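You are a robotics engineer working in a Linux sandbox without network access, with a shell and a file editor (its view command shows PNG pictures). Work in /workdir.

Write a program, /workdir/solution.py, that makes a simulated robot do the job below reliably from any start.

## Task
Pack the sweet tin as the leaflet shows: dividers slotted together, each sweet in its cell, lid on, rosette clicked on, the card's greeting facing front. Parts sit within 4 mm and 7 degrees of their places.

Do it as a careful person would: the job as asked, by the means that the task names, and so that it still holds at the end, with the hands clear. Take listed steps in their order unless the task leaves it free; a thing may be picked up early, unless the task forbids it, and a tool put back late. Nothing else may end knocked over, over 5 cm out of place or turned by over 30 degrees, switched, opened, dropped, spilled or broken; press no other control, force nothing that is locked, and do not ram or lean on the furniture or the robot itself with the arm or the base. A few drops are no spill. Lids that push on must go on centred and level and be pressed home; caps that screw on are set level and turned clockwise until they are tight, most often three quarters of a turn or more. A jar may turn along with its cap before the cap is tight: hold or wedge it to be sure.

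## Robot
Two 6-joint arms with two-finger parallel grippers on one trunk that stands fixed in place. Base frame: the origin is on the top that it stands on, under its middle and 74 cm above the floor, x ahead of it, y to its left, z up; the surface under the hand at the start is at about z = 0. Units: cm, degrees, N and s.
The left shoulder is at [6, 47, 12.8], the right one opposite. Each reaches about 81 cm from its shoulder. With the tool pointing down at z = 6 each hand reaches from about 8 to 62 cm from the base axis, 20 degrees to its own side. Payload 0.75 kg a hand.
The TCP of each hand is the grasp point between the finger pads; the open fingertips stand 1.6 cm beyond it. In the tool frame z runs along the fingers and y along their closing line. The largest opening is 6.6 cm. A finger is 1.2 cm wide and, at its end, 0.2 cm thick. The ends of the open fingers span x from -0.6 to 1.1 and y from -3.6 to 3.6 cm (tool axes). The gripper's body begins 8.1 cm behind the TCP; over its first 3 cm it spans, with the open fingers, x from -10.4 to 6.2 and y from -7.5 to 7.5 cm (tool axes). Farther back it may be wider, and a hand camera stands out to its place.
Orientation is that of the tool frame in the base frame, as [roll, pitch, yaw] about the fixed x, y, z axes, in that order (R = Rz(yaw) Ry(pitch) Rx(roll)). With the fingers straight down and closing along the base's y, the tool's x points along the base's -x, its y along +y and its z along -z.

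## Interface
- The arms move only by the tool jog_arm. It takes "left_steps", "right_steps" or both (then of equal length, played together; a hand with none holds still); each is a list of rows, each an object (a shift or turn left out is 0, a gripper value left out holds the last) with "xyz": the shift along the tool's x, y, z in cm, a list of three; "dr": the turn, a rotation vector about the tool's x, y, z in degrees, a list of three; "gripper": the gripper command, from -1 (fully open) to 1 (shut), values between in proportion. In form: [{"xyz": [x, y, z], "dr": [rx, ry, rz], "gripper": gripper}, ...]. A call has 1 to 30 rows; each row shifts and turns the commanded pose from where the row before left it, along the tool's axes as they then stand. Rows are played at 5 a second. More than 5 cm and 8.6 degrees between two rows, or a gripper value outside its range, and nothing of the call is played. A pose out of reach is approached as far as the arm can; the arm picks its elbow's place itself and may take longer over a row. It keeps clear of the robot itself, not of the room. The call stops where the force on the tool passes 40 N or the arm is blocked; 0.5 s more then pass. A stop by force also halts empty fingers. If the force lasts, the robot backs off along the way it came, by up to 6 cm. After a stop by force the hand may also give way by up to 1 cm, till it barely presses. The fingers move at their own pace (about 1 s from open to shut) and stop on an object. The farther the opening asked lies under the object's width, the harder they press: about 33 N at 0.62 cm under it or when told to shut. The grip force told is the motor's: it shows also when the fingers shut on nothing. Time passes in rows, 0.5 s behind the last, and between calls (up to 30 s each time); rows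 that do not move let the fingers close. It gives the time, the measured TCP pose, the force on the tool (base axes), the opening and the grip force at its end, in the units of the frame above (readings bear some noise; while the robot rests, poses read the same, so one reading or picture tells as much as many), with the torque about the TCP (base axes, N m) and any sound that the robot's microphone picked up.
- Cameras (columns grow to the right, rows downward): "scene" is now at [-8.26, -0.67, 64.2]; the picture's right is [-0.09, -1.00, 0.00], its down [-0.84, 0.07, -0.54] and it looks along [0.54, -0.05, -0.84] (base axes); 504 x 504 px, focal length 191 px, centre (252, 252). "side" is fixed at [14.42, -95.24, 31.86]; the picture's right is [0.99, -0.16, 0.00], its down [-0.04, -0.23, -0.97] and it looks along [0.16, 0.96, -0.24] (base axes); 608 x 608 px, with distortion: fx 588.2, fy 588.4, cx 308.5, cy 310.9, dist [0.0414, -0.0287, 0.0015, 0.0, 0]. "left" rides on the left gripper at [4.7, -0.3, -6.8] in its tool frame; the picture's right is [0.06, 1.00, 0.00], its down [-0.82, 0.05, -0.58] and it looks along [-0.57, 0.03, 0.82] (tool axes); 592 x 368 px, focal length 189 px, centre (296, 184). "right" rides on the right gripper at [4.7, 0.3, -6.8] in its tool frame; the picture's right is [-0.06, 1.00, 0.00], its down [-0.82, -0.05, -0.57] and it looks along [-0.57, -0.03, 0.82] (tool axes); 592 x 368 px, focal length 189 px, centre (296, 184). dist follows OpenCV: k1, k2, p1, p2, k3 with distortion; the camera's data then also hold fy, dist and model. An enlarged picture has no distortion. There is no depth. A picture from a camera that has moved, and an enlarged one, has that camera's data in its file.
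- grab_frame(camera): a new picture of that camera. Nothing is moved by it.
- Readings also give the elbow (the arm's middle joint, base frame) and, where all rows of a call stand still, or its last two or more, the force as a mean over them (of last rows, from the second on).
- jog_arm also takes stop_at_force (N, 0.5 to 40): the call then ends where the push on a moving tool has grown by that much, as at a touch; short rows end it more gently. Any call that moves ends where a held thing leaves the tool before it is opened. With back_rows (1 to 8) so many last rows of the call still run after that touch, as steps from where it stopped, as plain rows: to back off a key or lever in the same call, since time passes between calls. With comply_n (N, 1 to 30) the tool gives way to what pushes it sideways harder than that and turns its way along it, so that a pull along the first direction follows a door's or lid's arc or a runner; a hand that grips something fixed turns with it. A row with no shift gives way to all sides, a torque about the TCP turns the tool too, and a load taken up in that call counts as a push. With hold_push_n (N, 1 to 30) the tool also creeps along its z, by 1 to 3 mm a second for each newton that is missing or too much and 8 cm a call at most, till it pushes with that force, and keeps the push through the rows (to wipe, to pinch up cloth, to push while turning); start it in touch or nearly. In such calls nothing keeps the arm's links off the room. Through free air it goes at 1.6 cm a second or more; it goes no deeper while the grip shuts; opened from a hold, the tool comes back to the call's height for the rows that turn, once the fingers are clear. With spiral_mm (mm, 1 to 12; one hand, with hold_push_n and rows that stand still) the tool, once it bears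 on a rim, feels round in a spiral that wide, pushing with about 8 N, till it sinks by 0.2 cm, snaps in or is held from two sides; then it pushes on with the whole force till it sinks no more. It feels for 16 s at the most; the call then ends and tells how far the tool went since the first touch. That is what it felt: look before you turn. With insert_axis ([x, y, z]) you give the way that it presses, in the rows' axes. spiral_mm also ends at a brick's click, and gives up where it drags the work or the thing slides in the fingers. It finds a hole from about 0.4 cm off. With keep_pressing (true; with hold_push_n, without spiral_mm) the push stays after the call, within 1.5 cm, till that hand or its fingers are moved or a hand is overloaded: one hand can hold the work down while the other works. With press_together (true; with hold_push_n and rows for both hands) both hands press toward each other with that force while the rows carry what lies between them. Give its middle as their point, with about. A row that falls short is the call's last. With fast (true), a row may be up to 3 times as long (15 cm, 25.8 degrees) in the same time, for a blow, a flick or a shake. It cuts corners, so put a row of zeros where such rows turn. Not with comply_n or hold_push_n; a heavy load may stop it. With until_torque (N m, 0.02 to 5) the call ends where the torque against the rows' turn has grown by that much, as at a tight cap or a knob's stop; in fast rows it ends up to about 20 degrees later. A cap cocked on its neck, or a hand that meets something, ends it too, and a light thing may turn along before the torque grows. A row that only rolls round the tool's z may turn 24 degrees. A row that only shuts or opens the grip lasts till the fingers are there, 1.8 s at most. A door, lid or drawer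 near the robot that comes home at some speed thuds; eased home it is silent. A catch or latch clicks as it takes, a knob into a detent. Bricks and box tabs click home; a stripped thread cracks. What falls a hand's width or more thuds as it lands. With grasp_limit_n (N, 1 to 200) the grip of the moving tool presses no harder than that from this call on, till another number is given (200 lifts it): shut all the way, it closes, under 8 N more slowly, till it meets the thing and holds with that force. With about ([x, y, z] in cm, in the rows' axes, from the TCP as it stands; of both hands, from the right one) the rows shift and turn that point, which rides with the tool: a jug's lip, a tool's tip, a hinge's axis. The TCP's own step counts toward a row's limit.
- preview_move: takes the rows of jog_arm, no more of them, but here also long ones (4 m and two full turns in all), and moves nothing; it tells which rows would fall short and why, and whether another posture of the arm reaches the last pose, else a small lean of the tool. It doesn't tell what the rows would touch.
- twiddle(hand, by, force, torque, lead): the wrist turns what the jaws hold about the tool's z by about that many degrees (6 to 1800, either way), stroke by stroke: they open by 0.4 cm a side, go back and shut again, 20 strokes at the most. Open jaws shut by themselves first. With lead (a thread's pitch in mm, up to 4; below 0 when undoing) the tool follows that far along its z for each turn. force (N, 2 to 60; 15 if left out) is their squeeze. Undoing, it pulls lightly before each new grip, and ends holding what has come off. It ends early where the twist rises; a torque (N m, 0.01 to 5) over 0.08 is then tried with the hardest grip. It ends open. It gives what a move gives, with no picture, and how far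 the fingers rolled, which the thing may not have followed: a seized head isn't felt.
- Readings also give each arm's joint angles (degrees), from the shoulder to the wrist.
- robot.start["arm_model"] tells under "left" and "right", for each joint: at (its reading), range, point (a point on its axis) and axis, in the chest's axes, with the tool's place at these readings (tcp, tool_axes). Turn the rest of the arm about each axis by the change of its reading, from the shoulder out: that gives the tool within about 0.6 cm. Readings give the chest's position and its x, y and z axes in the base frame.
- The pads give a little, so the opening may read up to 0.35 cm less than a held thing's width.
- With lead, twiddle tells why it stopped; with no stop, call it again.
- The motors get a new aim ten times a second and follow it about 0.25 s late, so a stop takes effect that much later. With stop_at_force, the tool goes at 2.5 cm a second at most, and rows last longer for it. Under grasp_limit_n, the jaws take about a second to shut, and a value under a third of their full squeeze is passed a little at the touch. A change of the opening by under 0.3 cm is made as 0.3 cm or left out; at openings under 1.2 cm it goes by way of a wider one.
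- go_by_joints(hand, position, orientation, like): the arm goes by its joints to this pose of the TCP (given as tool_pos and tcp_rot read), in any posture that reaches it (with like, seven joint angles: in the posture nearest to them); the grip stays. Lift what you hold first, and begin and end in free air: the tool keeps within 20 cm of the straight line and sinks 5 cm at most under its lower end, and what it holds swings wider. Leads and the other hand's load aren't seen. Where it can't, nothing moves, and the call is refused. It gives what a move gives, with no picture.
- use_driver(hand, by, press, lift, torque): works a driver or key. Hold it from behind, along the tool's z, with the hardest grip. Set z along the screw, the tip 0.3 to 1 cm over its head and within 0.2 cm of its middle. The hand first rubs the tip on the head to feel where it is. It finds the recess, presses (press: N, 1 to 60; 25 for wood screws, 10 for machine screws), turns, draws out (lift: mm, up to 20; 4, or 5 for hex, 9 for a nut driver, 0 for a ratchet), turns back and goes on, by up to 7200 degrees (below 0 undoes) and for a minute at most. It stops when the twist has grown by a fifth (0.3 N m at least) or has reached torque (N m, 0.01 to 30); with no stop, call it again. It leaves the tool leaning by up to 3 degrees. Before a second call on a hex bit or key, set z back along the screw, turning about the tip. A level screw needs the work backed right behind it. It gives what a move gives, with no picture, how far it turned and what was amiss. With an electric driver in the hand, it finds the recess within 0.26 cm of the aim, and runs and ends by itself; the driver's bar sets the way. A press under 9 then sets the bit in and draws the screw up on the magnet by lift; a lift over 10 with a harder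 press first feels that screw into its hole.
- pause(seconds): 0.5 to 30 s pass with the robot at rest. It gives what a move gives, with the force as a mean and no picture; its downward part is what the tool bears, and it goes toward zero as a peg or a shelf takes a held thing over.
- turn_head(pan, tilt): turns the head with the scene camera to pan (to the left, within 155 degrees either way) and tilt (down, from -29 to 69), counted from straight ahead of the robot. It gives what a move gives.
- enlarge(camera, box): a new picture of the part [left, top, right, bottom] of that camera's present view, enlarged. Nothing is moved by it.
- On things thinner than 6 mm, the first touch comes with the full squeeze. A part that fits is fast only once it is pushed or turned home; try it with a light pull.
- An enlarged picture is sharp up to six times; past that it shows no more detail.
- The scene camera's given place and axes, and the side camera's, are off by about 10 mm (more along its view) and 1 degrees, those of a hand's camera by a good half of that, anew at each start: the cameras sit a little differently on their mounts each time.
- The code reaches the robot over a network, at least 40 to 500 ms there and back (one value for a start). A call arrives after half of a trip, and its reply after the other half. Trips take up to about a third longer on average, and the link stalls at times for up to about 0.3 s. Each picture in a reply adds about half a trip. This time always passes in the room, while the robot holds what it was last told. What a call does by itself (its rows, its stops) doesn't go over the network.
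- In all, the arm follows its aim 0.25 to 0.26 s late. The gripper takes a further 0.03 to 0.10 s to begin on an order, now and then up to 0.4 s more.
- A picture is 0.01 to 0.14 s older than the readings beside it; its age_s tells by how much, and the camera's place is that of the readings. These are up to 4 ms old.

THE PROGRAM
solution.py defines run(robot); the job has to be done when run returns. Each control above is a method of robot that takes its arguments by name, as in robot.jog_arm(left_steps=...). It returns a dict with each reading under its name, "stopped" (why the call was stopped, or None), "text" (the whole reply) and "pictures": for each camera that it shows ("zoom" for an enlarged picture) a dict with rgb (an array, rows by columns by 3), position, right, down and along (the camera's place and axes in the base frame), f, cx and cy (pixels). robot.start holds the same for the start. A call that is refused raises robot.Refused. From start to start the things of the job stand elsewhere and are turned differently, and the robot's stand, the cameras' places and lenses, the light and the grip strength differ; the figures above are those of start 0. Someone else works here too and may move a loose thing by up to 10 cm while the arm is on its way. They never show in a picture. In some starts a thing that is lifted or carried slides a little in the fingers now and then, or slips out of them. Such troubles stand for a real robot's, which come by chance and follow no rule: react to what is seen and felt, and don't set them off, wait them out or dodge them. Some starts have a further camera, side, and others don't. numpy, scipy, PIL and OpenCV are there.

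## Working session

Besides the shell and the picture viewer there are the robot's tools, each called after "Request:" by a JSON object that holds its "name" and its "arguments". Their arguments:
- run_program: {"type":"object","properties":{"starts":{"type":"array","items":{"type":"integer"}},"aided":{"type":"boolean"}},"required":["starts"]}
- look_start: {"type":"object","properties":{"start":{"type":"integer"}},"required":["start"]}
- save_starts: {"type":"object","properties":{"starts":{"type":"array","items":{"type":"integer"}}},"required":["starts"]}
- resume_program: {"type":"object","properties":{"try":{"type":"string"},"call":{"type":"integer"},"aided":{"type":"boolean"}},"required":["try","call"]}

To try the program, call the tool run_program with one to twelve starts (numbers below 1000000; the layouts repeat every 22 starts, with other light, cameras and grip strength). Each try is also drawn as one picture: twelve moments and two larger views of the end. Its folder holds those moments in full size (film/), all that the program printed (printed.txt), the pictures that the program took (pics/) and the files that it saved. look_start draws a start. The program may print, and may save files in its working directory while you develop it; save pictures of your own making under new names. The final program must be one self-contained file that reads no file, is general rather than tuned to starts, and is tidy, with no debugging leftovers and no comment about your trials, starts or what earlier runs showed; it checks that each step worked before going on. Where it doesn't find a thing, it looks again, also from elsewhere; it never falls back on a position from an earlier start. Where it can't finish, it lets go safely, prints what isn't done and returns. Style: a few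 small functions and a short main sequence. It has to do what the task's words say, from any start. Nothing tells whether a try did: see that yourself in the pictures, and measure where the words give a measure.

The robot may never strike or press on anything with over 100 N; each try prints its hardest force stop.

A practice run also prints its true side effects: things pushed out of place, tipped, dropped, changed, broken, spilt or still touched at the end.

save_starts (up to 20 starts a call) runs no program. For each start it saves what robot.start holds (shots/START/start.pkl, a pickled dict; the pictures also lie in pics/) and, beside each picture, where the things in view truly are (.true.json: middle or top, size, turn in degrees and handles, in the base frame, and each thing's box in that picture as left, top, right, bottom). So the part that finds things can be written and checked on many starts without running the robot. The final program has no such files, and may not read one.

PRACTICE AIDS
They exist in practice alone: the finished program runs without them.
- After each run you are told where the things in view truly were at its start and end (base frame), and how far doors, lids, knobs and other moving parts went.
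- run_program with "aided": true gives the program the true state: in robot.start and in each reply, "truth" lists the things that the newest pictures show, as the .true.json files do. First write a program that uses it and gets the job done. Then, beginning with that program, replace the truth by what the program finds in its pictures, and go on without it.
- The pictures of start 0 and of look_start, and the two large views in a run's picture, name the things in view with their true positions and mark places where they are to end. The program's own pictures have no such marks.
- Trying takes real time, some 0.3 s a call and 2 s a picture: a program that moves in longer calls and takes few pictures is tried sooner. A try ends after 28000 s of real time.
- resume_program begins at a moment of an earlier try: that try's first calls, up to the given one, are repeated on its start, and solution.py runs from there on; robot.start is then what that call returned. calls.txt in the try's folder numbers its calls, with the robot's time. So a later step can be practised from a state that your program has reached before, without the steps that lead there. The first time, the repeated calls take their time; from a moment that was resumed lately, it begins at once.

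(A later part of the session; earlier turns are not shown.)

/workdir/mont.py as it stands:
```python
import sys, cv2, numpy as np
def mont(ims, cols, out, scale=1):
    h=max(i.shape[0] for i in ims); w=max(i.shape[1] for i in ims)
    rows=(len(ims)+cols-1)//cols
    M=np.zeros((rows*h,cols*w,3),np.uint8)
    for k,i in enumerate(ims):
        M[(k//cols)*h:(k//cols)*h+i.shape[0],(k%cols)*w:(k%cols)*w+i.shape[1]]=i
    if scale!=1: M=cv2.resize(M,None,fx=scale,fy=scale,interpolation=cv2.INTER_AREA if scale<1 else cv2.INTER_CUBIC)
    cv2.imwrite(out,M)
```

```bash
cd /workdir; cat src/d_things.py
```

```text
# ---------------------------------------------------------------- the things of the job

TRAY, PADS = 0.4, np.array([0.41, 0, 1.1])


def blend(rgb, *mixes, margin=2):
    """A score that is above zero for a colour where all these mixes of red, green and blue are."""
    return ((rgb @ np.transpose(mixes).astype(np.float32)).min(-1) - margin) / (rgb.sum(-1) + 30)


def pinch(x, z, yaw=0., tilt=0., roll=0.):
    """The tool's pose when the ends of its pads pinch at that place on a thing."""
    return pose(x, 0, z, rz=yaw) @ pose(rx=roll) @ hand(0, 0, 0, 0, tilt) @ pose(*-PADS)


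class Thing:
    """Colour and shape of a thing, in a frame at the middle of its underside with x along it.

    nudges are the aims off its goal, toward the arm's shoulder and to the side, for one go after another."""
    rest_height, oblong, squeeze, details, blends_in, roughness = 0., True, 200, (), True, 0.05
    label, label_side, lookout, leeway, plainness = None, (0, -1, 0), None, 0.33, 1.
    fittings, hitches, perches, pushes, drop, last_bit, sound = (), (), (), (), 0., 0.5, ''
    nudges = [(0, 0), (0.17, 0), (0, 0.2), (0, -0.2), (-0.17, 0)]

    def shows(self, points, eye):
        """Which points of the silhouette can be told by colour."""
        return np.ones(len(points), bool)

    def stands(self, views, T):
        """Whether the thing, with its silhouette at T, is upright."""
        return True

    def ends(self, inner, outer):
        """How plainly the thing ends between these colours, taken in steps outward across its edge."""
        inner, outer = self.colour(inner), self.colour(outer)
        return np.where((inner > 0) & (outer < 0), inner - outer, 0)

    def footprint(self, points):
        """Where, seen from above, the thing's colour is to be and where not."""
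        return abs(self.beyond(points) + 0.15) < 0.3, abs(abs(self.beyond(points)) - 1.6) < 0.4

    def beyond(self, points):
        """How far points lie outside the thing's outline, seen from above."""
        return (abs(points[..., :2]) - np.divide(self.extent, 2)).max(-1)

    def distance(self, points):
        beside, above = self.beyond(points), points[..., 2] - self.height
        return np.where((beside > 0) & (above > 0), np.hypot(beside, above), np.maximum(beside, above))


class Fingers(Thing):
    def __init__(self, opening):
        self.opening = opening

    @staticmethod
    def colour(rgb):
        return np.minimum(62 - rgb.max(-1), 3 * (15 - np.ptp(rgb, axis=-1))) / (rgb.max(-1) + 40)

    def parts(self, eye):
        blade = np.array([[1.517, 1.639, -1.6], [0.901, 0.18, 1.6], [0.901, 0, 1.61], [-0.082, 0, 1.59],
                          [-1.545, 0.4, -2.4]]) + [0, self.opening / 2, 0]
        return [blade, blade * [1, -1, 1]]

    def shows(self, points, eye):
        return points[:, 2] > -1.5

    def sweep(self, width):
        """Points along the edges of both fingers, from their ends up, as they close to that width."""
        return np.vstack([box([-0.08 - 0.33 * up, 0.9 + 0.19 * up],
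                              np.outer([-0.5, 0.5], np.linspace(width, self.opening + 0.36 + 0.92 * up, 5)).ravel(), [1.6 - up])
                          for up in np.arange(0, 4, 0.15)])


class Tin(Thing):
    name, extent, height, floor, wall, map_height = 'tin', (22.6, 17.1), 4.57, 0.6, 0.29, 4.4
    width, opening, release = wall, 2., 1.7
    label = box(np.arange(-4, 4, 0.1), [-extent[1] / 2], np.arange(1.2, 3.8, 0.1))

    def __init__(self, *fittings):
        self.fittings = fittings

    @staticmethod
    def colour(rgb):
        return blend(rgb, (1, -1.1, 0), (1, 0, -1.4))

    @staticmethod
    def ink(rgb):
        return blend(rgb, (0, 0.75, -1), (1, -1, 0))

    def parts(self, eye):
        (x, y), walls = np.divide(self.extent, 2), []
        for s in (-1, 1):
            walls += [box([s * x, s * (x - self.wall)], [-y, y], [self.floor * (s * eye[0] < x), self.height]),
                      box([-x, x], [s * y, s * (y - self.wall)], [self.floor * (s * eye[1] < y), self.height])]
        return walls

    def shows(self, points, eye):
        across = (abs(points[:, :2]) - np.divide(self.extent, 2)).argmax(1)
        steep = abs(eye - points)[range(len(points)), across] > 0.33 * norm(eye - points, axis=1)
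        return (points[:, 2] > self.height - 0.3) | (points[:, 2] > 0.1) & steep

    def distance(self, points):
        return np.maximum(super().distance(points), -self.wall - self.beyond(points))


class GlazedTin(Tin):
    """The tin as it shows through the lid's window."""
    name = 'tin under the lid'

    @staticmethod
    def colour(rgb):
        return blend(rgb, (1, -0.97, 0), (0, -0.78, 1))

    def shows(self, points, eye):
        return (points[:, 2] > self.height - 0.3) & (self.beyond(points) > -0.1)


class Divider(Thing):
    height, rest_height, map_height = 2.4, TRAY, 2.
    width, opening, release, last_bit = 0.2, 1.8, 1.1, 0.85
    turns, play, heights = (0, 180), (0.12, 0.03, 0.02, 0.1, 0.3, 0.2), (4.4, 3.)
    hitches = [(0, 0, 1.2), (0, 0, 2.3), (0, 0, 1.1, 0, 6), (0, 0, 1.1, 0, -6), (0, 0, 2, 0, 11), (0, 0, 2, 0, -11)]
    lookout, rest, tolerance = hand(0, -1.6, 7.5, 90, -15), (0.1, 0.02, 0.5, 0, 1.5, 0.1), 0.12

    def __init__(self, name, length, lead):
        """It is aimed lead cm toward the shoulder: a hand that meets a notch's mouth gives way outward."""
        self.name, self.extent, self.nudges = name, (length, 0.2), np.add(Thing.nudges, (lead, 0))
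        self.far_end = box([length / 2], np.linspace(-0.2, 0.2, 5), [self.height - 0.1])
        self.details = [box([s * length / 2 - 2, s * length / 2 + 2], [-1, 1], [0, 3.5]) for s in (-1, 1)]
        self.grasps = [pinch(3.9 - length / 2, 1.9, 0, tilt) for tilt in (0, 10, 20, -10)]

    @staticmethod
    def colour(rgb):
        return blend(rgb, (0, 0.76, -1), (1, -0.92, 0), (-1, 1.85, -1))

    def parts(self, eye):
        x = self.extent[0] / 2
        return [np.vstack([box([-x, x], [-0.1, 0.1], [0.2, 2.2]), box([0.2 - x, x - 0.2], [-0.1, 0.1], [0, 2.4])])]

    def footprint(self, points):
        beyond, beside = abs(points[..., 0]) - self.extent[0] / 2, abs(points[..., 1])
        return ((beyond < 0) & (beside < 0.25),
                (beyond < 0) & (abs(beside - 1.75) < 0.15) | (abs(beyond - 1.4) < 0.6) & (beside < 1.5))


class Grid(Thing):
    """The dividers that stand in the tin, known by their top edges."""
    colour = staticmethod(Divider.colour)

    def __init__(self, dividers):
        self.bodies = bodies(dividers)

    def parts(self, eye):
        return self.bodies

    def shows(self, points, eye):
        return points[:, 2] > Tin.floor + Divider.height - 0.05


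class Lid(Thing):
    name, rest_height, map_height = 'lid', TRAY, 1.7
    turns, label, label_side = (0,), box(np.arange(-1.5, 1.6, 0.1), [6., 6.2, 6.4], [1.7, 2.]), (0, 0, 1)
    extent, rim, bar, plate, knob, height = (23.45, 17.95), 1.33, 0.33, 1.2, 3., 3.8
    slot, holder = 6.2, (1.8, 0.45, 2.4)
    width, opening, release, pushes, seat, leeway = 2.2, 4., 1.5, [28], 3.6, 1.
    play, heights, tolerance, perches = (0.1, 0.1, 0.1, 1, 1, 1), (3., 1.5), 0.1, (0, 2.5, 4.4)
    grasps, rest = [pinch(0, 2, yaw) for yaw in range(0, 360, 45)], (0.2, 0.2, 0.4, 1.5, 1.5, 0.5)

    @staticmethod
    def colour(rgb):
        glint = (rgb[..., :2].min(-1) - 220) / 300
        return np.maximum(blend(rgb, (0.36, 0.34, -1), (-1, 1.7, 0)), glint)

    @staticmethod
    def ink(rgb):
        return blend(rgb, (0.3, 0.3, -1))

    def shows(self, points, eye):
        return abs(self.beyond(points) + 0.7) > 0.6

    def distance(self, points):
        knob = np.maximum(norm(points[..., :2], axis=-1) - 1.1, points[..., 2] - self.knob)
        return np.minimum(knob, (abs(points - [0, self.slot, 0]) - self.holder).max(-1))

    def parts(self, eye):
        (x, y), bars = np.divide(self.extent, 2), []
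        for s in (-1, 1):
            bars += [box([s * x, s * (x - self.bar)], [-y, y], [self.rim * (s * eye[0] < x), self.rim]),
                     box([-x, x], [s * y, s * (y - self.bar)], [self.rim * (s * eye[1] < y), self.rim])]
        return bars + [rings((1.1, self.plate), (1.1, self.knob - 0.1), (1., self.knob)),
                       rings((0.3, self.knob), (0.3, self.height - 0.1), (0.2, self.height)),
                       box(*np.outer(self.holder[:2], [-1, 1]), [self.plate, self.holder[2]]) + [0, self.slot, 0]]


class ClosedTin(Lid):
    """The tin with its lid on, known by that lid."""
    name, rest_height, map_height = 'closed tin', 0., Lid.seat + Lid.rim

    def parts(self, eye):
        return [part + [0, 0, self.seat] for part in super().parts(eye)]


class Round(Thing):
    """A thing turned about its upright axis, given by pairs of radius and height."""
    oblong, turns, rest_height = False, range(0, 360, 15), TRAY

    def __init__(self, name, profile, mixes):
        self.name, self.profile, self.mixes = name, np.array(profile), mixes
        self.extent, self.height = (2 * self.profile[:, 0].max(),) * 2, self.profile[-1, 1]
        self.map_height = 0.8 * self.height + TRAY

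    def colour(self, rgb):
        return blend(rgb, *self.mixes)

    def parts(self, eye):
        return [rings(*self.profile)]

    def beyond(self, points):
        return norm(points[..., :2], axis=-1) - self.extent[0] / 2

    def footprint(self, points):
        return self.beyond(points) < -0.2, abs(self.beyond(points) - 1.1) < 0.4


class Sweet(Round):
    play, heights, tolerance, drop = (0.2, 0.03, 0.2, 0, 0, 0), (4.4, 1.), 0.15, 0.1
    width, opening, release, squeeze, blends_in = 3.5, 5., 0.6, 3, False
    grasps = [pinch(0, z, 0, tilt) for z in (2.6, 2.95) for tilt in (0, 10, 20, -10)]
    rest, middle, meridians, cup = (0.4, 0.4, 0.03, 0, 0, 0), 1.75, 16, [(0, 0.1), (1.52, 0.1), (1.88, 1.4)]
    details = [box([-2.4, 2.4], [-2.4, 2.4], [1.5, 3])]

    def __init__(self, name, profile, mixes, garnish):
        super().__init__(name, profile, mixes)
        self.garnish = garnish

    def agreement(self, rgb):
        """How well colours go with the sweet itself, its garnish and its cup; walls may stand before it."""
        like, glare = self.colour(rgb) > 0, rgb.min(-1) > 215
        paper = (blend(rgb, *PAPER, margin=0) > 0) | glare
        own = like & ~glare & ~(paper & (rgb[..., 2] < 0.91 * rgb[..., 0]))
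        wall = (TIN.colour(rgb) > 0) | (LONG.colour(rgb) > 0)
        return (np.select([own, like, wall], [1, 0.2, -0.25], -1), np.where(blend(rgb, *self.garnish) > 0, 8, -4 * like),
                np.select([paper & ~own, paper, like | wall], [0.45, -0.5, -0.7], -1))

    def skin(self):
        """Points all over the sweet, from its middle; their normals times their areas; their kinds: 0 for the
        sweet itself, 1 for the garnish and 2 for the paper cup; and 1 on its pleats, -1 on the edge of its foot."""
        line = np.vstack([self.cup, self.profile[self.profile[:, 1] > 1.4], [(0, self.height)]])
        run = np.r_[0, np.cumsum(norm(np.diff(line, axis=0), axis=1))]
        line = np.stack([np.interp(np.linspace(0, run[-1], 22), run, column) for column in line.T], 1)
        middles, steps = (line[1:] + line[:-1]) / 2, np.diff(line, axis=0)
        points = rings(*middles, count=self.meridians) - [0, 0, self.middle]
        normals = rings(*steps[:, ::-1] * [1, -1] * middles[:, :1] * 2 * np.pi / self.meridians, count=self.meridians)
        kinds = np.where(middles[:, 1] < 1.45, 2, middles[:, 0] < 0.35)
        creases = np.where(norm(middles - self.cup[1], axis=1) < 0.2, -1, abs(middles[:, 1] - 0.72) < 0.52)
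        return points, normals, kinds.repeat(self.meridians), creases.repeat(self.meridians)

    def stands(self, views, T):
        """An upright sweet shows its garnish on top, with its own colour round it."""
        top = apply(T, rings((0.15, self.height), (0.8, self.height - 0.15))).reshape(2, -1, 3)
        for garnish, around in (view.colours(view.pixels(top)) for view in views):
            own = np.median(around, 0)
            if np.mean(self.colour(around) > 0) > 0.7 and np.median(norm(garnish - own, axis=1)) > 0.2 * norm(own):
                return True
        return False

    def shows(self, points, eye):
        return points[:, 2] > 1.65

    def ends(self, inner, outer):
        step = norm(inner - outer, axis=-1) / (norm(inner, axis=-1) + 30)
        sharp = (self.colour(inner) > 0) & (step > np.where(self.colour(outer) < 0, 0.1, 0.3))
        return step * sharp * (np.arange(sharp.shape[1]) < sharp.argmax(1)[:, None] + 7)


class Rosette(Round):
    play, heights, tolerance, drop = (0.1, 0.03, 0.1, 0, 0, 0), (2.5, 1.1), 0.08, 0.25
    width, opening, release, pushes, blends_in = 3.2, 4.8, 1.2, [5, 11], False
    nudges = [(0, 0), (0, 0), (0.12, 0), (-0.12, 0), (0, 0.12), (0, -0.12)]
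    grasps = [pinch(0, 0.9, 0, tilt) for tilt in (0, 10, 20)]
    rest, roughness, sound, perches = (0.2, 0.2, 0.3, 0, 0, 0), 0.18, 'snap', [Lid.seat + Lid.plate - TRAY]
    details = [box([-2.4, 2.4], [-2.4, 2.4], [0, 2])]


class Card(Thing):
    name, extent, height, rest_height, map_height = 'card', (7., 0.2), 4.5, TRAY, 2.6
    width, opening, release, turns, plainness = 0.2, 1.4, 1.6, (0,), 0.8
    play, heights, tolerance, drop, leeway = (0.05, 0.03, 0.05, 0.2, 0.3, 0.4), (3., 1.6), 0.1, 0.1, 0.26
    grasps = [pose(rz=turn) @ pinch(x, 3.6, 0, tilt) for turn in (0, 180) for x, tilt in ((-1, 0), (1, 12), (2.5, 25))]
    lookout, rest, hitches = hand(0, -0.5, 7.5, 90, -15), (0.4, 0.05, 0.2, 0.3, 1, 0.5), [(0, 0, 1.2)]
    details = [box([-4.7, 4.7], [-1, 1], [0, 5])]
    label = box(np.arange(-3, 3, 0.1), [-0.1], np.arange(0.3, 3.8, 0.1))

    @staticmethod
    def colour(rgb):
        glint = (rgb.min(-1) - 220) / 300
        return np.maximum(blend(rgb, (1, -0.905, 0), (0.1, -0.78, 1), (0.05, 0.86, -1), margin=0), glint)

    @staticmethod
    def ink(rgb):
        return blend(rgb, (1, -1.3, 0))

    def parts(self, eye):
        return [box(*np.outer(self.extent, [-0.5, 0.5]), [0, self.height])]

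    def footprint(self, points):
        beyond, beside = abs(points[..., 0]) - self.extent[0] / 2, abs(points[..., 1])
        return (beyond < 0) & (beside < 0.5), abs(np.maximum(beyond, beside) - 2.2) < 0.4


BALL = [(1.75 * np.cos(a), 1.85 + 1.6 * np.sin(a)) for a in np.radians(np.arange(-20, 90, 15))]
DRUM = [(1.68, 1.2), (1.68, 2.9), (1.57, 3.12), (1.32, 3.22)]
PAPER = [(1, -0.94, 0), (-1, 1.2, 0), (0, 0.96, -1), (0, -0.7, 1)]
SWEETS = {'R': Sweet('carrot barfi', DRUM, [(-0.09, 1, -0.91), (0.36, -1, 0.64), (1, -1.3, 0)], PAPER),
          'Y': Sweet('besan laddoo', BALL, [(1, -0.77, -1), (-1, 1.7, 0), (0, 0.62, -1)], [(1, -1.15, 0), (0, -0.5, 1), (0, 0.9, -1)]),
          'G': Sweet('pista peda', DRUM, [(-1, 0.98, 0), (0, 0.68, -1)], [(0, -0.9, 1), (1, -0.88, 0), (-1, 1.1, 0)]),
          'W': Sweet('coconut laddoo', BALL, [(1, -0.91, 0), (0, 1.1, -1), (-0.75, 0, 1)], [(1, -1.5, 0), (0, -1, 1)])}
ROSETTE = Rosette('rosette', [(1.62, 0), (1.62, 1.05), (1.52, 1.35), (0.4, 1.85)], [(1, -1.15, 0), (0, 0.7, -1)])
TIN, CLOSED_TIN, LID, CARD = Tin(), ClosedTin(), Lid(), Card()
LONG, SHORT = Divider('long divider', 21.8, 0), Divider('short divider', 16.3, 0.1)
FREE, ON_TABLE = (2, 2, 2, 5, 5, 5), (2, 2, 0, 0, 0, 5)
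```

```bash
cd /workdir; for d in runs/04[4-9]_* runs/05*_*; do s=${d##*start}; l=$((s % 22)); grep -h "^plan card" $d/printed.txt | head -1 | sed "s|^|$d L$l |"; done | sort -t' ' -k2,2V | cut -c1-200
```

```text
runs/047_start110 L0 plan card right 10.0 [ 20.38 -43.02   0.01   0.    -0.   -91.07] [ 26.25  -1.88   4.8   -0.    -0.   -90.05] [  -0.   -0. -180.]
runs/052_start132 L0 plan card right 10.1 [ 22.57 -43.11   0.12   0.    -0.   -90.12] [ 26.21  -2.21   4.8   -0.    -0.   -90.84] [  -0.   -0. -180.]
runs/047_start111 L1 plan card right 10.01 [ 21.62 -42.44   0.4   -0.    -0.   -89.7 ] [ 26.66  -1.12   4.8   -0.    -0.   -90.36] [  -0.   -0. -180.]
runs/053_start133 L1 plan card right 10.1 [ 21.41 -43.26   1.36  -0.    -0.   -90.14] [ 26.35  -2.38   4.8   -0.    -0.   -90.44] [  -0.   -0. -180.]
runs/047_start112 L2 plan card right 7.5 [ 28.3  -43.3    0.32   0.     0.   -89.59] [ 26.67  -2.14   4.8   -0.    -0.   -90.25] [  -0.   -0. -180.]
runs/052_start112 L2 plan card right 7.5 [ 28.46 -43.52   0.65  -0.    -0.   -89.47] [ 26.6   -2.14   4.8   -0.    -0.   -90.75] [  -0.   -0. -180.]
runs/053_start134 L2 plan card right 7.49 [ 26.43 -43.21   0.96  -0.    -0.   -91.29] [ 26.45  -1.81   4.8   -0.    -0.   -91.07] [  -0.   -0. -180.]
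runs/048_start113 L3 plan card right 9.4 [ 26.22 -39.01  -0.03   0.    -0.   -90.38] [21.99  8.91  4.8   0.    0.    0.68] [  38.96    0.   -175.73]
runs/053_start135 L3 plan card right 9.78 [ 27.8  -39.27   0.94  -0.     0.   -90.25] [22.26  8.88  4.8   0.    0.    0.36] [  38.96    0.   -175.73]
runs/047_start114 L4 plan card right 7.45 [ 24.66 -37.82   1.1   -0.     0.   -89.6 ] [ 26.47  -0.07   4.8    0.     0.   -89.55] [  -0.   -0. -180.]
runs/053_start136 L4 plan card right 7.45 [ 26.7  -38.48   0.56  -0.     0.   -90.4 ] [ 25.93   0.8    4.8   -0.    -0.   -90.28] [  -0.   -0. -180.]
runs/048_start115 L5 plan card right 7.49 [ 25.82 -42.6   -0.02   0.    -0.   -89.75] [ 26.42  -1.3    4.8   -0.    -0.   -90.56] [  -0.   -0. -180.]
runs/053_start137 L5 plan card right 7.51 [ 25.43 -44.94   0.16   0.    -0.   -90.67] [ 26.19  -4.24   4.8   -0.    -0.   -90.1 ] [  -0.   -0. -180.]
runs/048_start116 L6 plan card right 7.45 [ 25.02 -38.87   0.95  -0.    -0.   -90.62] [ 26.19   0.65   4.8    0.     0.   -89.87] [  -0.   -0. -180.]
runs/053_start138 L6 plan card right 7.46 [ 26.57 -38.38   0.7   -0.     0.   -89.67] [ 26.19   0.51   4.8    0.     0.   -88.96] [  -0.   -0. -180.]
runs/048_start117 L7 plan card right 10.3 [ 21.49 -44.91   0.62  -0.     0.   -90.59] [ 26.51  -3.78   4.8   -0.    -0.   -90.75] [  -0.   -0. -180.]
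runs/049_start118 L8 plan card right 7.46 [ 27.11 -37.8   -0.07   0.    -0.   -89.21] [ 26.39   0.2    4.8    0.     0.   -89.  ] [  -0.   -0. -180.]
runs/052_start118 L8 plan card right 7.46 [ 27.1  -37.81   0.16   0.    -0.   -89.21] [ 26.37  -0.33   4.8    0.     0.   -89.59] [  -0.   -0. -180.]
runs/048_start119 L9 plan card right 10.29 [ 20.63 -44.84   0.5   -0.    -0.   -90.3 ] [ 26.5   -3.92   4.8   -0.    -0.   -90.87] [  -0.   -0. -180.]
runs/048_start120 L10 plan card right 10.02 [ 19.77 -43.32   0.61  -0.    -0.   -91.15] [ 26.24  -2.43   4.8   -0.    -0.   -90.83] [  -0.   -0. -180.]
runs/048_start121 L11 plan card right 7.5 [ 26.14 -44.69   0.3    0.    -0.   -91.08] [ 26.29  -3.34   4.8   -0.    -0.   -90.53] [  -0.   -0. -180.]
runs/049_start122 L12 plan card right 7.45 [ 26.21 -38.79   0.51   0.    -0.   -90.73] [ 26.21  -0.36   4.8   -0.    -0.   -90.56] [  -0.   -0. -180.]
runs/049_start123 L13 plan card right 8.18 [ 25.84 -33.31   0.27   0.    -0.   -89.69] [ 26.26   4.06   4.8    0.     0.   -89.59] [ 0. 12.  0.]
runs/052_start124 L14 plan card right 7.44 [ 26.4  -35.79   0.3    0.    -0.   -89.9 ] [ 25.92   1.99   4.8    0.     0.   -89.46] [  -0.   -0. -180.]
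runs/049_start125 L15 plan card right 7.49 [ 25.92 -42.96   0.38   0.    -0.   -90.52] [ 26.18  -1.79   4.8   -0.    -0.   -90.4 ] [  -0.   -0. -180.]
runs/044_start104 L16 plan card right 7.45 [ 25.9  -37.82   0.75  -0.    -0.   -90.35] [ 27.     0.02   4.8    0.     0.   -89.79] [  -0.   -0. -180.]
runs/049_start126 L16 plan card right 7.45 [ 24.25 -38.85   0.16   0.    -0.   -91.22] [ 25.88  -0.25   4.8   -0.    -0.   -90.18] [  -0.   -0. -180.]
runs/049_start127 L17 plan card right 10.22 [ 21.06 -44.33   0.31  -0.    -0.   -90.34] [ 26.16  -3.42   4.8    0.     0.   -89.97] [  -0.   -0. -180.]
runs/044_start106 L18 plan card right 7.46 [ 27.19 -37.43   0.87  -0.    -0.   -88.93] [ 26.     0.38   4.8    0.     0.   -89.46] [  -0.   -0. -180.]
runs/049_start128 L18 plan card right 7.45 [ 24.15 -38.41   0.32  -0.     0.   -91.16] [ 24.93  -0.75   4.8    0.     0.   -87.85] [  -0.   -0. -180.]
runs/052_start128 L18 plan card right 7.45 [ 24.26 -38.47   0.26  -0.    -0.   -91.28] [ 26.56   0.06   4.8   -0.    -0.   -90.79] [  -0.   -0. -180.]
runs/053_start128 L18 plan card right 7.48 [ 24.12 -38.33   0.09   0.     0.   -91.11] [ 26.16   0.7    4.8    0.     0.   -89.35] [  -0.   -0. -180.]
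runs/047_start107 L19 plan card right 7.5 [ 27.71 -44.04   0.63  -0.    -0.   -89.94] [ 26.57  -2.64   4.8   -0.    -0.   -90.72] [  -0.   -0. -180.]
runs/052_start129 L19 plan card right 7.49 [ 27.26 -42.37   0.43   0.    -0.   -89.74] [ 26.51  -1.43   4.8   -0.    -0.   -90.5 ] [  -0.   -0. -180.]
runs/047_start108 L20 plan card right 10.15 [ 21.81 -43.57   0.1    0.    -0.   -89.85] [ 26.05  -1.82   4.8   -0.    -0.   -90.1 ] [  -0.   -0. -180.]
runs/052_start130 L20 plan card right 10.18 [ 22.23 -44.     0.2    0.    -0.   -90.87] [ 26.2   -2.14   4.8   -0.    -0.   -90.54] [  -0.   -0. -180.]
runs/047_start109 L21 plan card right 7.45 [ 26.51 -37.45   0.3   -0.    -0.   -90.  ] [ 26.29   0.24   4.8    0.     0.   -89.34] [  -0.   -0. -180.]
runs/052_start131 L21 plan card right 7.45 [ 23.54 -38.48   0.51   0.    -0.   -89.6 ] [ 26.14  -0.13   4.8    0.     0.   -89.72] [  -0.   -0. -180.]
runs/053_start131 L21 plan card right 7.45 [ 23.75 -38.61   0.93  -0.    -0.   -89.7 ] [ 26.24  -0.06   4.8    0.     0.   -89.84] [  -0.   -0. -180.]
```

```bash
cd /workdir; cat dev/dbg.py; cat dev/exp.py; cat ev.sh; cat final.py
```

```text
from sol import *
import pickle, json, glob, sys
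sys.path.insert(0,'/workdir')
from mont import mont
np.set_printoptions(precision=2,suppress=True,linewidth=180)
def bgr(view,scale=1): return cv2.resize(np.clip(view.rgb[...,::-1],0,255).astype(np.uint8),None,fx=scale,fy=scale,interpolation=cv2.INTER_CUBIC)
def dot(im,p,c,scale,r=1): cv2.circle(im,tuple(np.round((p+.5)*scale-.5).astype(int).tolist()),r,c,-1)
def draw(view,fit=None,scale=1,im=None):
    if im is None: im=bgr(view,scale)
    for t in getattr(fit,'traces',[]):
        if t.view is view:
            for p,e in zip(view.pixels(apply(fit.pose,t.points)),t.misses(fit.pose)): dot(im,p,(0,255,0) if abs(e)<.6 else (255,255,0) if e>0 else (255,0,255),scale,0 if scale<2 else 1)
    return im
def draw_model(view,thing,T,scale=1,im=None,c=(255,0,0)):
    if im is None: im=bgr(view,scale)
    P=np.vstack([outline(view,m.parts((inv(T)@view.place)[:3,3]),T)[0] for m in (thing,*thing.fittings)])
    for p in view.pixels(apply(T,P)): dot(im,p,c,scale,0 if scale<2 else 1)
    return im
def truth(n):
    T={}
    for f in glob.glob(f'/workdir/shots/{n%22}/pics/*.true.json'):
        for t in json.load(open(f))['things']: T[(t['name'],tuple(t['centre']))]=t
    return list(T.values())
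def load(run): return pickle.load(open(glob.glob(f'/workdir/runs/{run}*/log.pkl')[0],'rb'))
def scene_views(n):
    log=load(f'007_start{n}'); P=[list(r['pictures'].values())[0] for k,_,r,_ in log if k in('grab_frame','enlarge')]
    S=Camera(None); V=[S.view(p) for p in P]
    c=search(V[:1],TIN,(30,0),(22,25),cell=.3); S.balance(V[0],c[0]); V=[S.view(p) for p in P]
    f=Fit(V[1:],TIN,c[0],FREE,1.5); S.levelling=on_table(f.pose)@inv(f.pose)
    return [S.view(p) for p in P],on_table(f.pose),f
def sdf(view,parts,T,px):
    out=[]
    for p in parts:
        c=in_front(apply(inv(view.place)@T,p))
        if len(c)<3: continue
        a=view.project(c); a=a[cv2.convexHull(a.astype(np.float32),returnPoints=False)[:,0]]
        d=np.roll(a,-1,0)-a; n=d[:,::-1]*[1,-1]/(norm(d,axis=1)[:,None]+1e-9)
        out.append((px@n.T-(a*n).sum(1)).max(1))
    return np.min(out,0)
def shape_fit(groups,make,p0,spread,rounds=4,slack=.6,ps=.3):
    """groups: list of [views, pose]"""
    p0=np.array(p0,float); p=p0.copy(); n=len(p); T0=[g[1] for g in groups]; X=np.zeros((len(groups),6))
    for it in range(rounds):
        th=make(*p); data=[]; fits=[]
        for g,(V,T) in enumerate(groups):
            T=T0[g]@pose(*X[g]); f=Fit(V,th,T,np.zeros(6),slack); fits.append(f)
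            for v in V:
                P,N=outline(v,th.parts((inv(T)@v.place)[:3,3]),T); u=th.shows(P,(inv(T)@v.place)[:3,3]); P,N=P[u],N[u]
                if len(P)==0: continue
                px=v.pixels(apply(T,P)); off,_=find_edges(v,px,N,th,max(3,int(slack/2**it*v.f/norm((inv(T)@v.place)[:3,3])))); ok=np.isfinite(off)
                data.append((g,v,(px+N*off[:,None])[ok]))
        def fun(z):
            th=make(*(p0+z[:n])); return np.concatenate([sdf(v,th.parts((inv(T0[g])@v.place)[:3,3]),T0[g]@pose(*z[n+6*g:n+6*g+6]),px) for g,v,px in data])
        z,A=least_squares(fun,np.r_[p-p0,X.ravel()],np.r_[np.ones(n)*ps,np.tile(np.maximum(spread,1e-3),len(groups))],max(1.5,8/2**it),4)
        p=p0+z[:n]; X=z[n:].reshape(-1,6); r=fun(z)
    print('shape',np.round(p,3).tolist(),len(r),(abs(r)<1.5).mean().round(2),r[abs(r)<1.5].std().round(2))
    return make(*p),[T@pose(*x) for T,x in zip(T0,X)]
def mosaics():
    for d in sorted(glob.glob('/workdir/runs/014_*')+glob.glob('/workdir/runs/007_*'),key=lambda d:int(d.split('start')[1])):
        log=pickle.load(open(d+'/log.pkl','rb'))
        yield int(d.split('start')[1]),[list(r['pictures'].values())[0] for k,_,r,_ in log if k in('grab_frame','enlarge')],d
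import sol, os
TR={'n':0,'on':True}
def keep(v):
    if not hasattr(v,'file') or not os.path.exists(f'fits/{v.file}'):
        TR['v']=TR.get('v',0)+1; v.file=f"v{TR['v']}.png"; cv2.imwrite('fits/'+v.file,v.rgb.round().clip(0,255).astype(np.uint8),[cv2.IMWRITE_PNG_COMPRESSION,1])
    return v.file,v.f,v.centre,v.place,v.robot_row
def note(f,views,thing,guess,spread,slack=1.,covers=(),pivot=(0,0,0),enough=0,also=()):
    if not TR['on'] or isinstance(thing,Fingers): return
    TR['n']+=1; os.makedirs('fits',exist_ok=True)
    if len(views)<=3: print(f"  #{TR['n']} {thing.name} q{f.quality:.2f} w{min(f.shares):.2f} n{f.seen} d",twist(inv(guess)@f.pose))
    elif f.quality>.5: print(f"  #{TR['n']} scene {thing.name} q{f.quality:.2f} n{f.seen}",twist(f.pose)[[0,1,2,5]])
    pickle.dump(([keep(v) for v in views],thing.name if not thing.fittings else (thing.name,thing.fittings[0].bodies),guess,spread,slack,list(covers),pivot),open(f"fits/{TR['n']}.pkl",'wb'))
def trace():
    init,best=sol.Fit.__init__,sol.best_fit
    def new(self,*a,**k):
        init(self,*a,**k); note(self,*a,**k)
    def newbest(*a,**k):
        on=TR['on']; TR['on']=False
        try: f=best(*a,**k)
        finally: TR['on']=on
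        note(f,*a,**k); return f
    sol.Fit.__init__=new; sol.best_fit=newbest
def checkpoints(robot):
    persist=sol.persist
    def new(bench,*a):
        persist(bench,*a); views=bench.views; tiles=bench.tiles; bench.views=[]; bench.tiles=[]; loose=bench.loose; bench.loose={}
        W=[(c,c.wide) for c in (bench.scene,*[x.camera for x in bench.arms])]
        for c,_ in W: c.wide=None
        save_state(robot,bench,'s%d'%len(bench.packed)); bench.views=views; bench.tiles=tiles; bench.loose=loose
        for c,w in W: c.wide=w
        sys.stdout.flush()
    sol.persist=new
def go_on(robot,run,k):
    call=int([l for l in open(glob.glob(f'/workdir/runs/{run}*/printed.txt')[0]) if l.startswith(f'STATE s{k} ')][0].split()[3])
    b=load_state(robot,run,f's{k}',call)
    for a in b.arms: a.take(robot.jog_arm(left_steps=[{}]))
    return b
def things(): return {t.name:t for t in (TIN,GlazedTin(),CLOSED_TIN,LID,CARD,LONG,SHORT,ROSETTE,*SWEETS.values())}
def refit(run,k):
    V,name,guess,spread,slack,covers,P=pickle.load(open(glob.glob(f'/workdir/runs/{run}*/fits/{k}.pkl')[0],'rb'))
    d=glob.glob(f'/workdir/runs/{run}*/fits/')[0]
    W=V; V=[View({'rgb':cv2.imread(d+a) if isinstance(a,str) else a,'f':f,'cx':c[0]+.5,'cy':c[1]+.5},p) for a,f,c,p,*_ in V]
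    for v,w in zip(V,W): v.robot_row=w[4] if len(w)>4 else 0
    if isinstance(name,str): th=things()[name]
    elif isinstance(name,tuple): th=(Tin if name[0]=='tin' else GlazedTin)(Grid([])); th.fittings[0].bodies=name[1]
    else: th=Tin(Grid([])); th.fittings[0].bodies=name
    return V,th,guess,spread,slack,covers,P
def show(run,ks,cols=3,scale=1,out='/workdir/v/a.png'):
    ims=[]
    for k in ks:
        a=refit(run,k); f=best_fit(*a)
        for v in a[0]:
            im=draw_model(v,a[1],f.pose,scale); im=draw(v,f,scale,im); cv2.putText(im,f'{k} q{f.quality:.2f}',(5,15),0,.5,(0,255,255)); ims.append(im)
    mont(ims,cols,out)
def save_state(robot,bench,tag,**extra):
    objs=[bench,bench.scene,*bench.arms,*[a.camera for a in bench.arms]]
    for o in objs: o.robot=None
    pickle.dump((bench,extra,TR['n']),open(f'state_{tag}.pkl','wb'))
    for o in objs: o.robot=robot
    print('STATE',tag,'call',len(robot.log)-1+TR.get('base',0),'time',max(a.reply['time'] for a in bench.arms))
def load_state(robot,run,tag,call=0):
    TR['base']=call
    bench,extra,n=pickle.load(open(glob.glob(f'/workdir/runs/{run}*/state_{tag}.pkl')[0],'rb'))
    for o in [bench,bench.scene,*bench.arms,*[a.camera for a in bench.arms]]: o.robot=robot
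    T=things(); bench.packed=[(T[t.name],p) for t,p in bench.packed]; bench.loose={T[t.name]:v for t,v in bench.loose.items()}
    for a in bench.arms: a.load=getattr(a,"load",None); a.command=None; a.heard=""; a.last_held=getattr(a,"last_held",(0,np.zeros(3)))
    bench.tiles=getattr(bench,'tiles',[]); bench.ready=getattr(bench,'ready',True); bench.tried=[]; bench.errand=getattr(bench,'errand',None)
    if bench.errand: bench.errand.thing=T[bench.errand.thing.name]
    return bench
def basin(run,k,amp,n=10,spread=None,slack=None):
    V,th,g,sp,sl,cv,pv=refit(run,k); rng=np.random.default_rng(0)
    sp=sp if spread is None else spread; sl=slack or sl
    f0=Fit(V,th,g,sp,sl,cv,pv); print(k,th.name,'q%.2f'%f0.quality,f0.seen,twist(inv(g)@f0.pose),f0.doubt)
    F=[Fit(V,th,f0.pose@pose(*rng.uniform(-1,1,6)*amp),sp,sl,cv,pv) for _ in range(n)]
    print('   ',' '.join(f'{f.quality*100:.0f}:{apart(th,f.pose,f0.pose):.2f}' for f in F))
import functools
@functools.lru_cache(None)
def pic_files(run):
    F=sorted([f for f in glob.glob(f'/workdir/runs/{run}*/pics/*.png') if '/000_' not in f],key=lambda f:int(f.split('/')[-1].split('_')[0]))
    K=[i for i,l in enumerate(load(run)) if l[0] in('grab_frame','enlarge')]
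    return dict(zip(K,F))
def pic(run,call):
    f=pic_files(run)[call]
    p=json.load(open(f[:-4]+'.json')); p['rgb']=cv2.imread(f)[...,::-1]; return p
def draw_lie(v,th,T,scale=1):
    im=bgr(v,scale); P,N,K,_=th.skin(); W=apply(T,P); vis=((v.place[:3,3]-W)*(N@T[:3,:3].T)).sum(1)>0
    for p,k in zip(v.pixels(W[vis]),K[vis]): dot(im,p,[(255,0,0),(0,255,255),(255,0,255)][k],scale,1)
    return im
def tip(T): return np.degrees(np.arccos(T[2,2])).round(0), np.degrees(np.arctan2(T[1,2],T[0,2])).round(0)
def show_lies(items,out='/workdir/v/a.png',mask=True,redo=False,scale=.5):
    ims=[]
    for run,k in items:
        V,th,L,near,_,others,s=refit(run,k)
        W=refit(run,k)[0]
        if redo: L,s=lie(W,th,near,_,[(things()[n],T) for n,T in others]); print(run,k,th.name,L[:3,3],tip(L),s.round(1))
        for v in V:
            im=draw_lie(v,th,L); m=np.zeros(v.rgb.shape,np.uint8); m[...,1]=255*(th.colour(v.rgb)>0); m[...,2]=255*(blend(v.rgb,*th.garnish)>0); m[...,0]=255*robot_black(v.rgb)
            c=v.pixels(L[:3,3]); r=3.6*v.f/norm(L[:3,3]-v.place[:3,3]); M=np.array([[100/r,0,100-c[0]*100/r],[0,100/r,100-c[1]*100/r]])
            im=cv2.warpAffine(bgr(v),M,(200,200),flags=cv2.INTER_AREA); P,N,K,_=th.skin(); X=apply(L,P); vis=((v.place[:3,3]-X)*(N@L[:3,:3].T)).sum(1)>0
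            for p,kk in zip(v.pixels(X[vis])@M[:,:2].T+M[:,2],K[vis]): dot(im,p,[(255,0,0),(0,255,255),(255,0,255)][kk],1,0)
            ims+=[im]+[cv2.warpAffine(m,M,(200,200))]*mask
        ims+=[ims[-1]*0]*((3-len(V))*(1+mask))
    mont(ims,6,out)
from dbg import *
import re
def inject(robot,p):
    rng=np.random.default_rng(int(abs(robot.start['left_tool_pos'][0]*1000+robot.start['right_tool_pos'][1]*100))+len(robot.start['text']))
    carry=sol.carry; done=set()
    def new(bench,errand):
        arm=errand.arm; k=len(bench.packed)
        if not isinstance(errand.thing,Sweet) or k in done or rng.random()>p:
            done.add(k); return carry(bench,errand)
        done.add(k); arm.rise(2.,.7)
        for _ in range(50):
            xy=apply(bench.tin,[rng.uniform(-11,11),rng.uniform(-8,8),0]) if rng.random()<.65 else errand.source[:3,3]+rng.uniform(.1,.7)*((bench.tin@errand.goal)[:3,3]-errand.source[:3,3])
            T=pose(xy[0],xy[1],6.3,rz=heading(arm.tool@pose(rz=90))-90)@pose(ry=rng.uniform(-25,20),rx=rng.uniform(-10,10))@pose(rz=90-heading(arm.tool@pose(rz=90)))@pose(*-(arm.tool@arm.load)[:3,3])@arm.tool
            if arm.joints_for(T) is not None: break
        arm.travel(T,10); print('INJECT drop',errand.thing.name,xy.round(1))
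        arm.load=None; arm.grip(5.)
        raise Trouble('injected drop')
    sol.carry=new
def keep_lies():
    lie=sol.lie; n=[0]
    def new(views,sweet,near,floor,things):
        os.makedirs('fits',exist_ok=True); K=[keep(v) for v in views]; r=lie(views,sweet,near,floor,things)
        if len(views)>1 or r[1]>1:
            TR['n']+=1; pickle.dump((K,sweet.name,r[0],near,floor,[(t.name,T) for t,T in things],r[1]),open(f"fits/{TR['n']}.pkl",'wb')); print(f"  #{TR['n']} lie {len(views)} {r[1]:.1f}")
        return r
    sol.lie=new
def main(robot):
    trace(); checkpoints(robot); keep_lies()
    sol.run(robot)
    print('-'*2400)
for d in runs/$1_start*; do echo == $d; grep -h 'INJECT\|^stray\|^stand up\|^took stray\|TROUBLE\|^STATE\|lie 3\|^Not done\|Error' $d/printed.txt | grep -v 'injected drop' | sed 's/ call.*//; s/STATE //; s/TROUBLE/!/; s/the left arm fell short: //; s/; the commanded.*//; s/(left hand): //; s/carrot barfi/R/; s/besan laddoo/Y/; s/pista peda/G/; s/coconut laddoo/W/; s/ lie 3.*//; s/INJECT drop/DROP/; s/^took stray \([0-9.]*\).*/took \1/; s/^\(stray.*\) \[.*\] \(.*\)$/\1 \2/; s/  */ /g' | cut -c1-100 | uniq | tr '\n' '|' | cut -c1-${2:-1500}; echo; done
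import glob,re
src=''.join(open(f).read() for f in sorted(glob.glob('/workdir/src/*.py')))
src='\n'.join(l for l in src.split('\n') if not l.rstrip().endswith('#D')).rstrip()+'\n'
open('/workdir/solution.py','w').write(src)
print(len(src.split('\n')),'lines')
```

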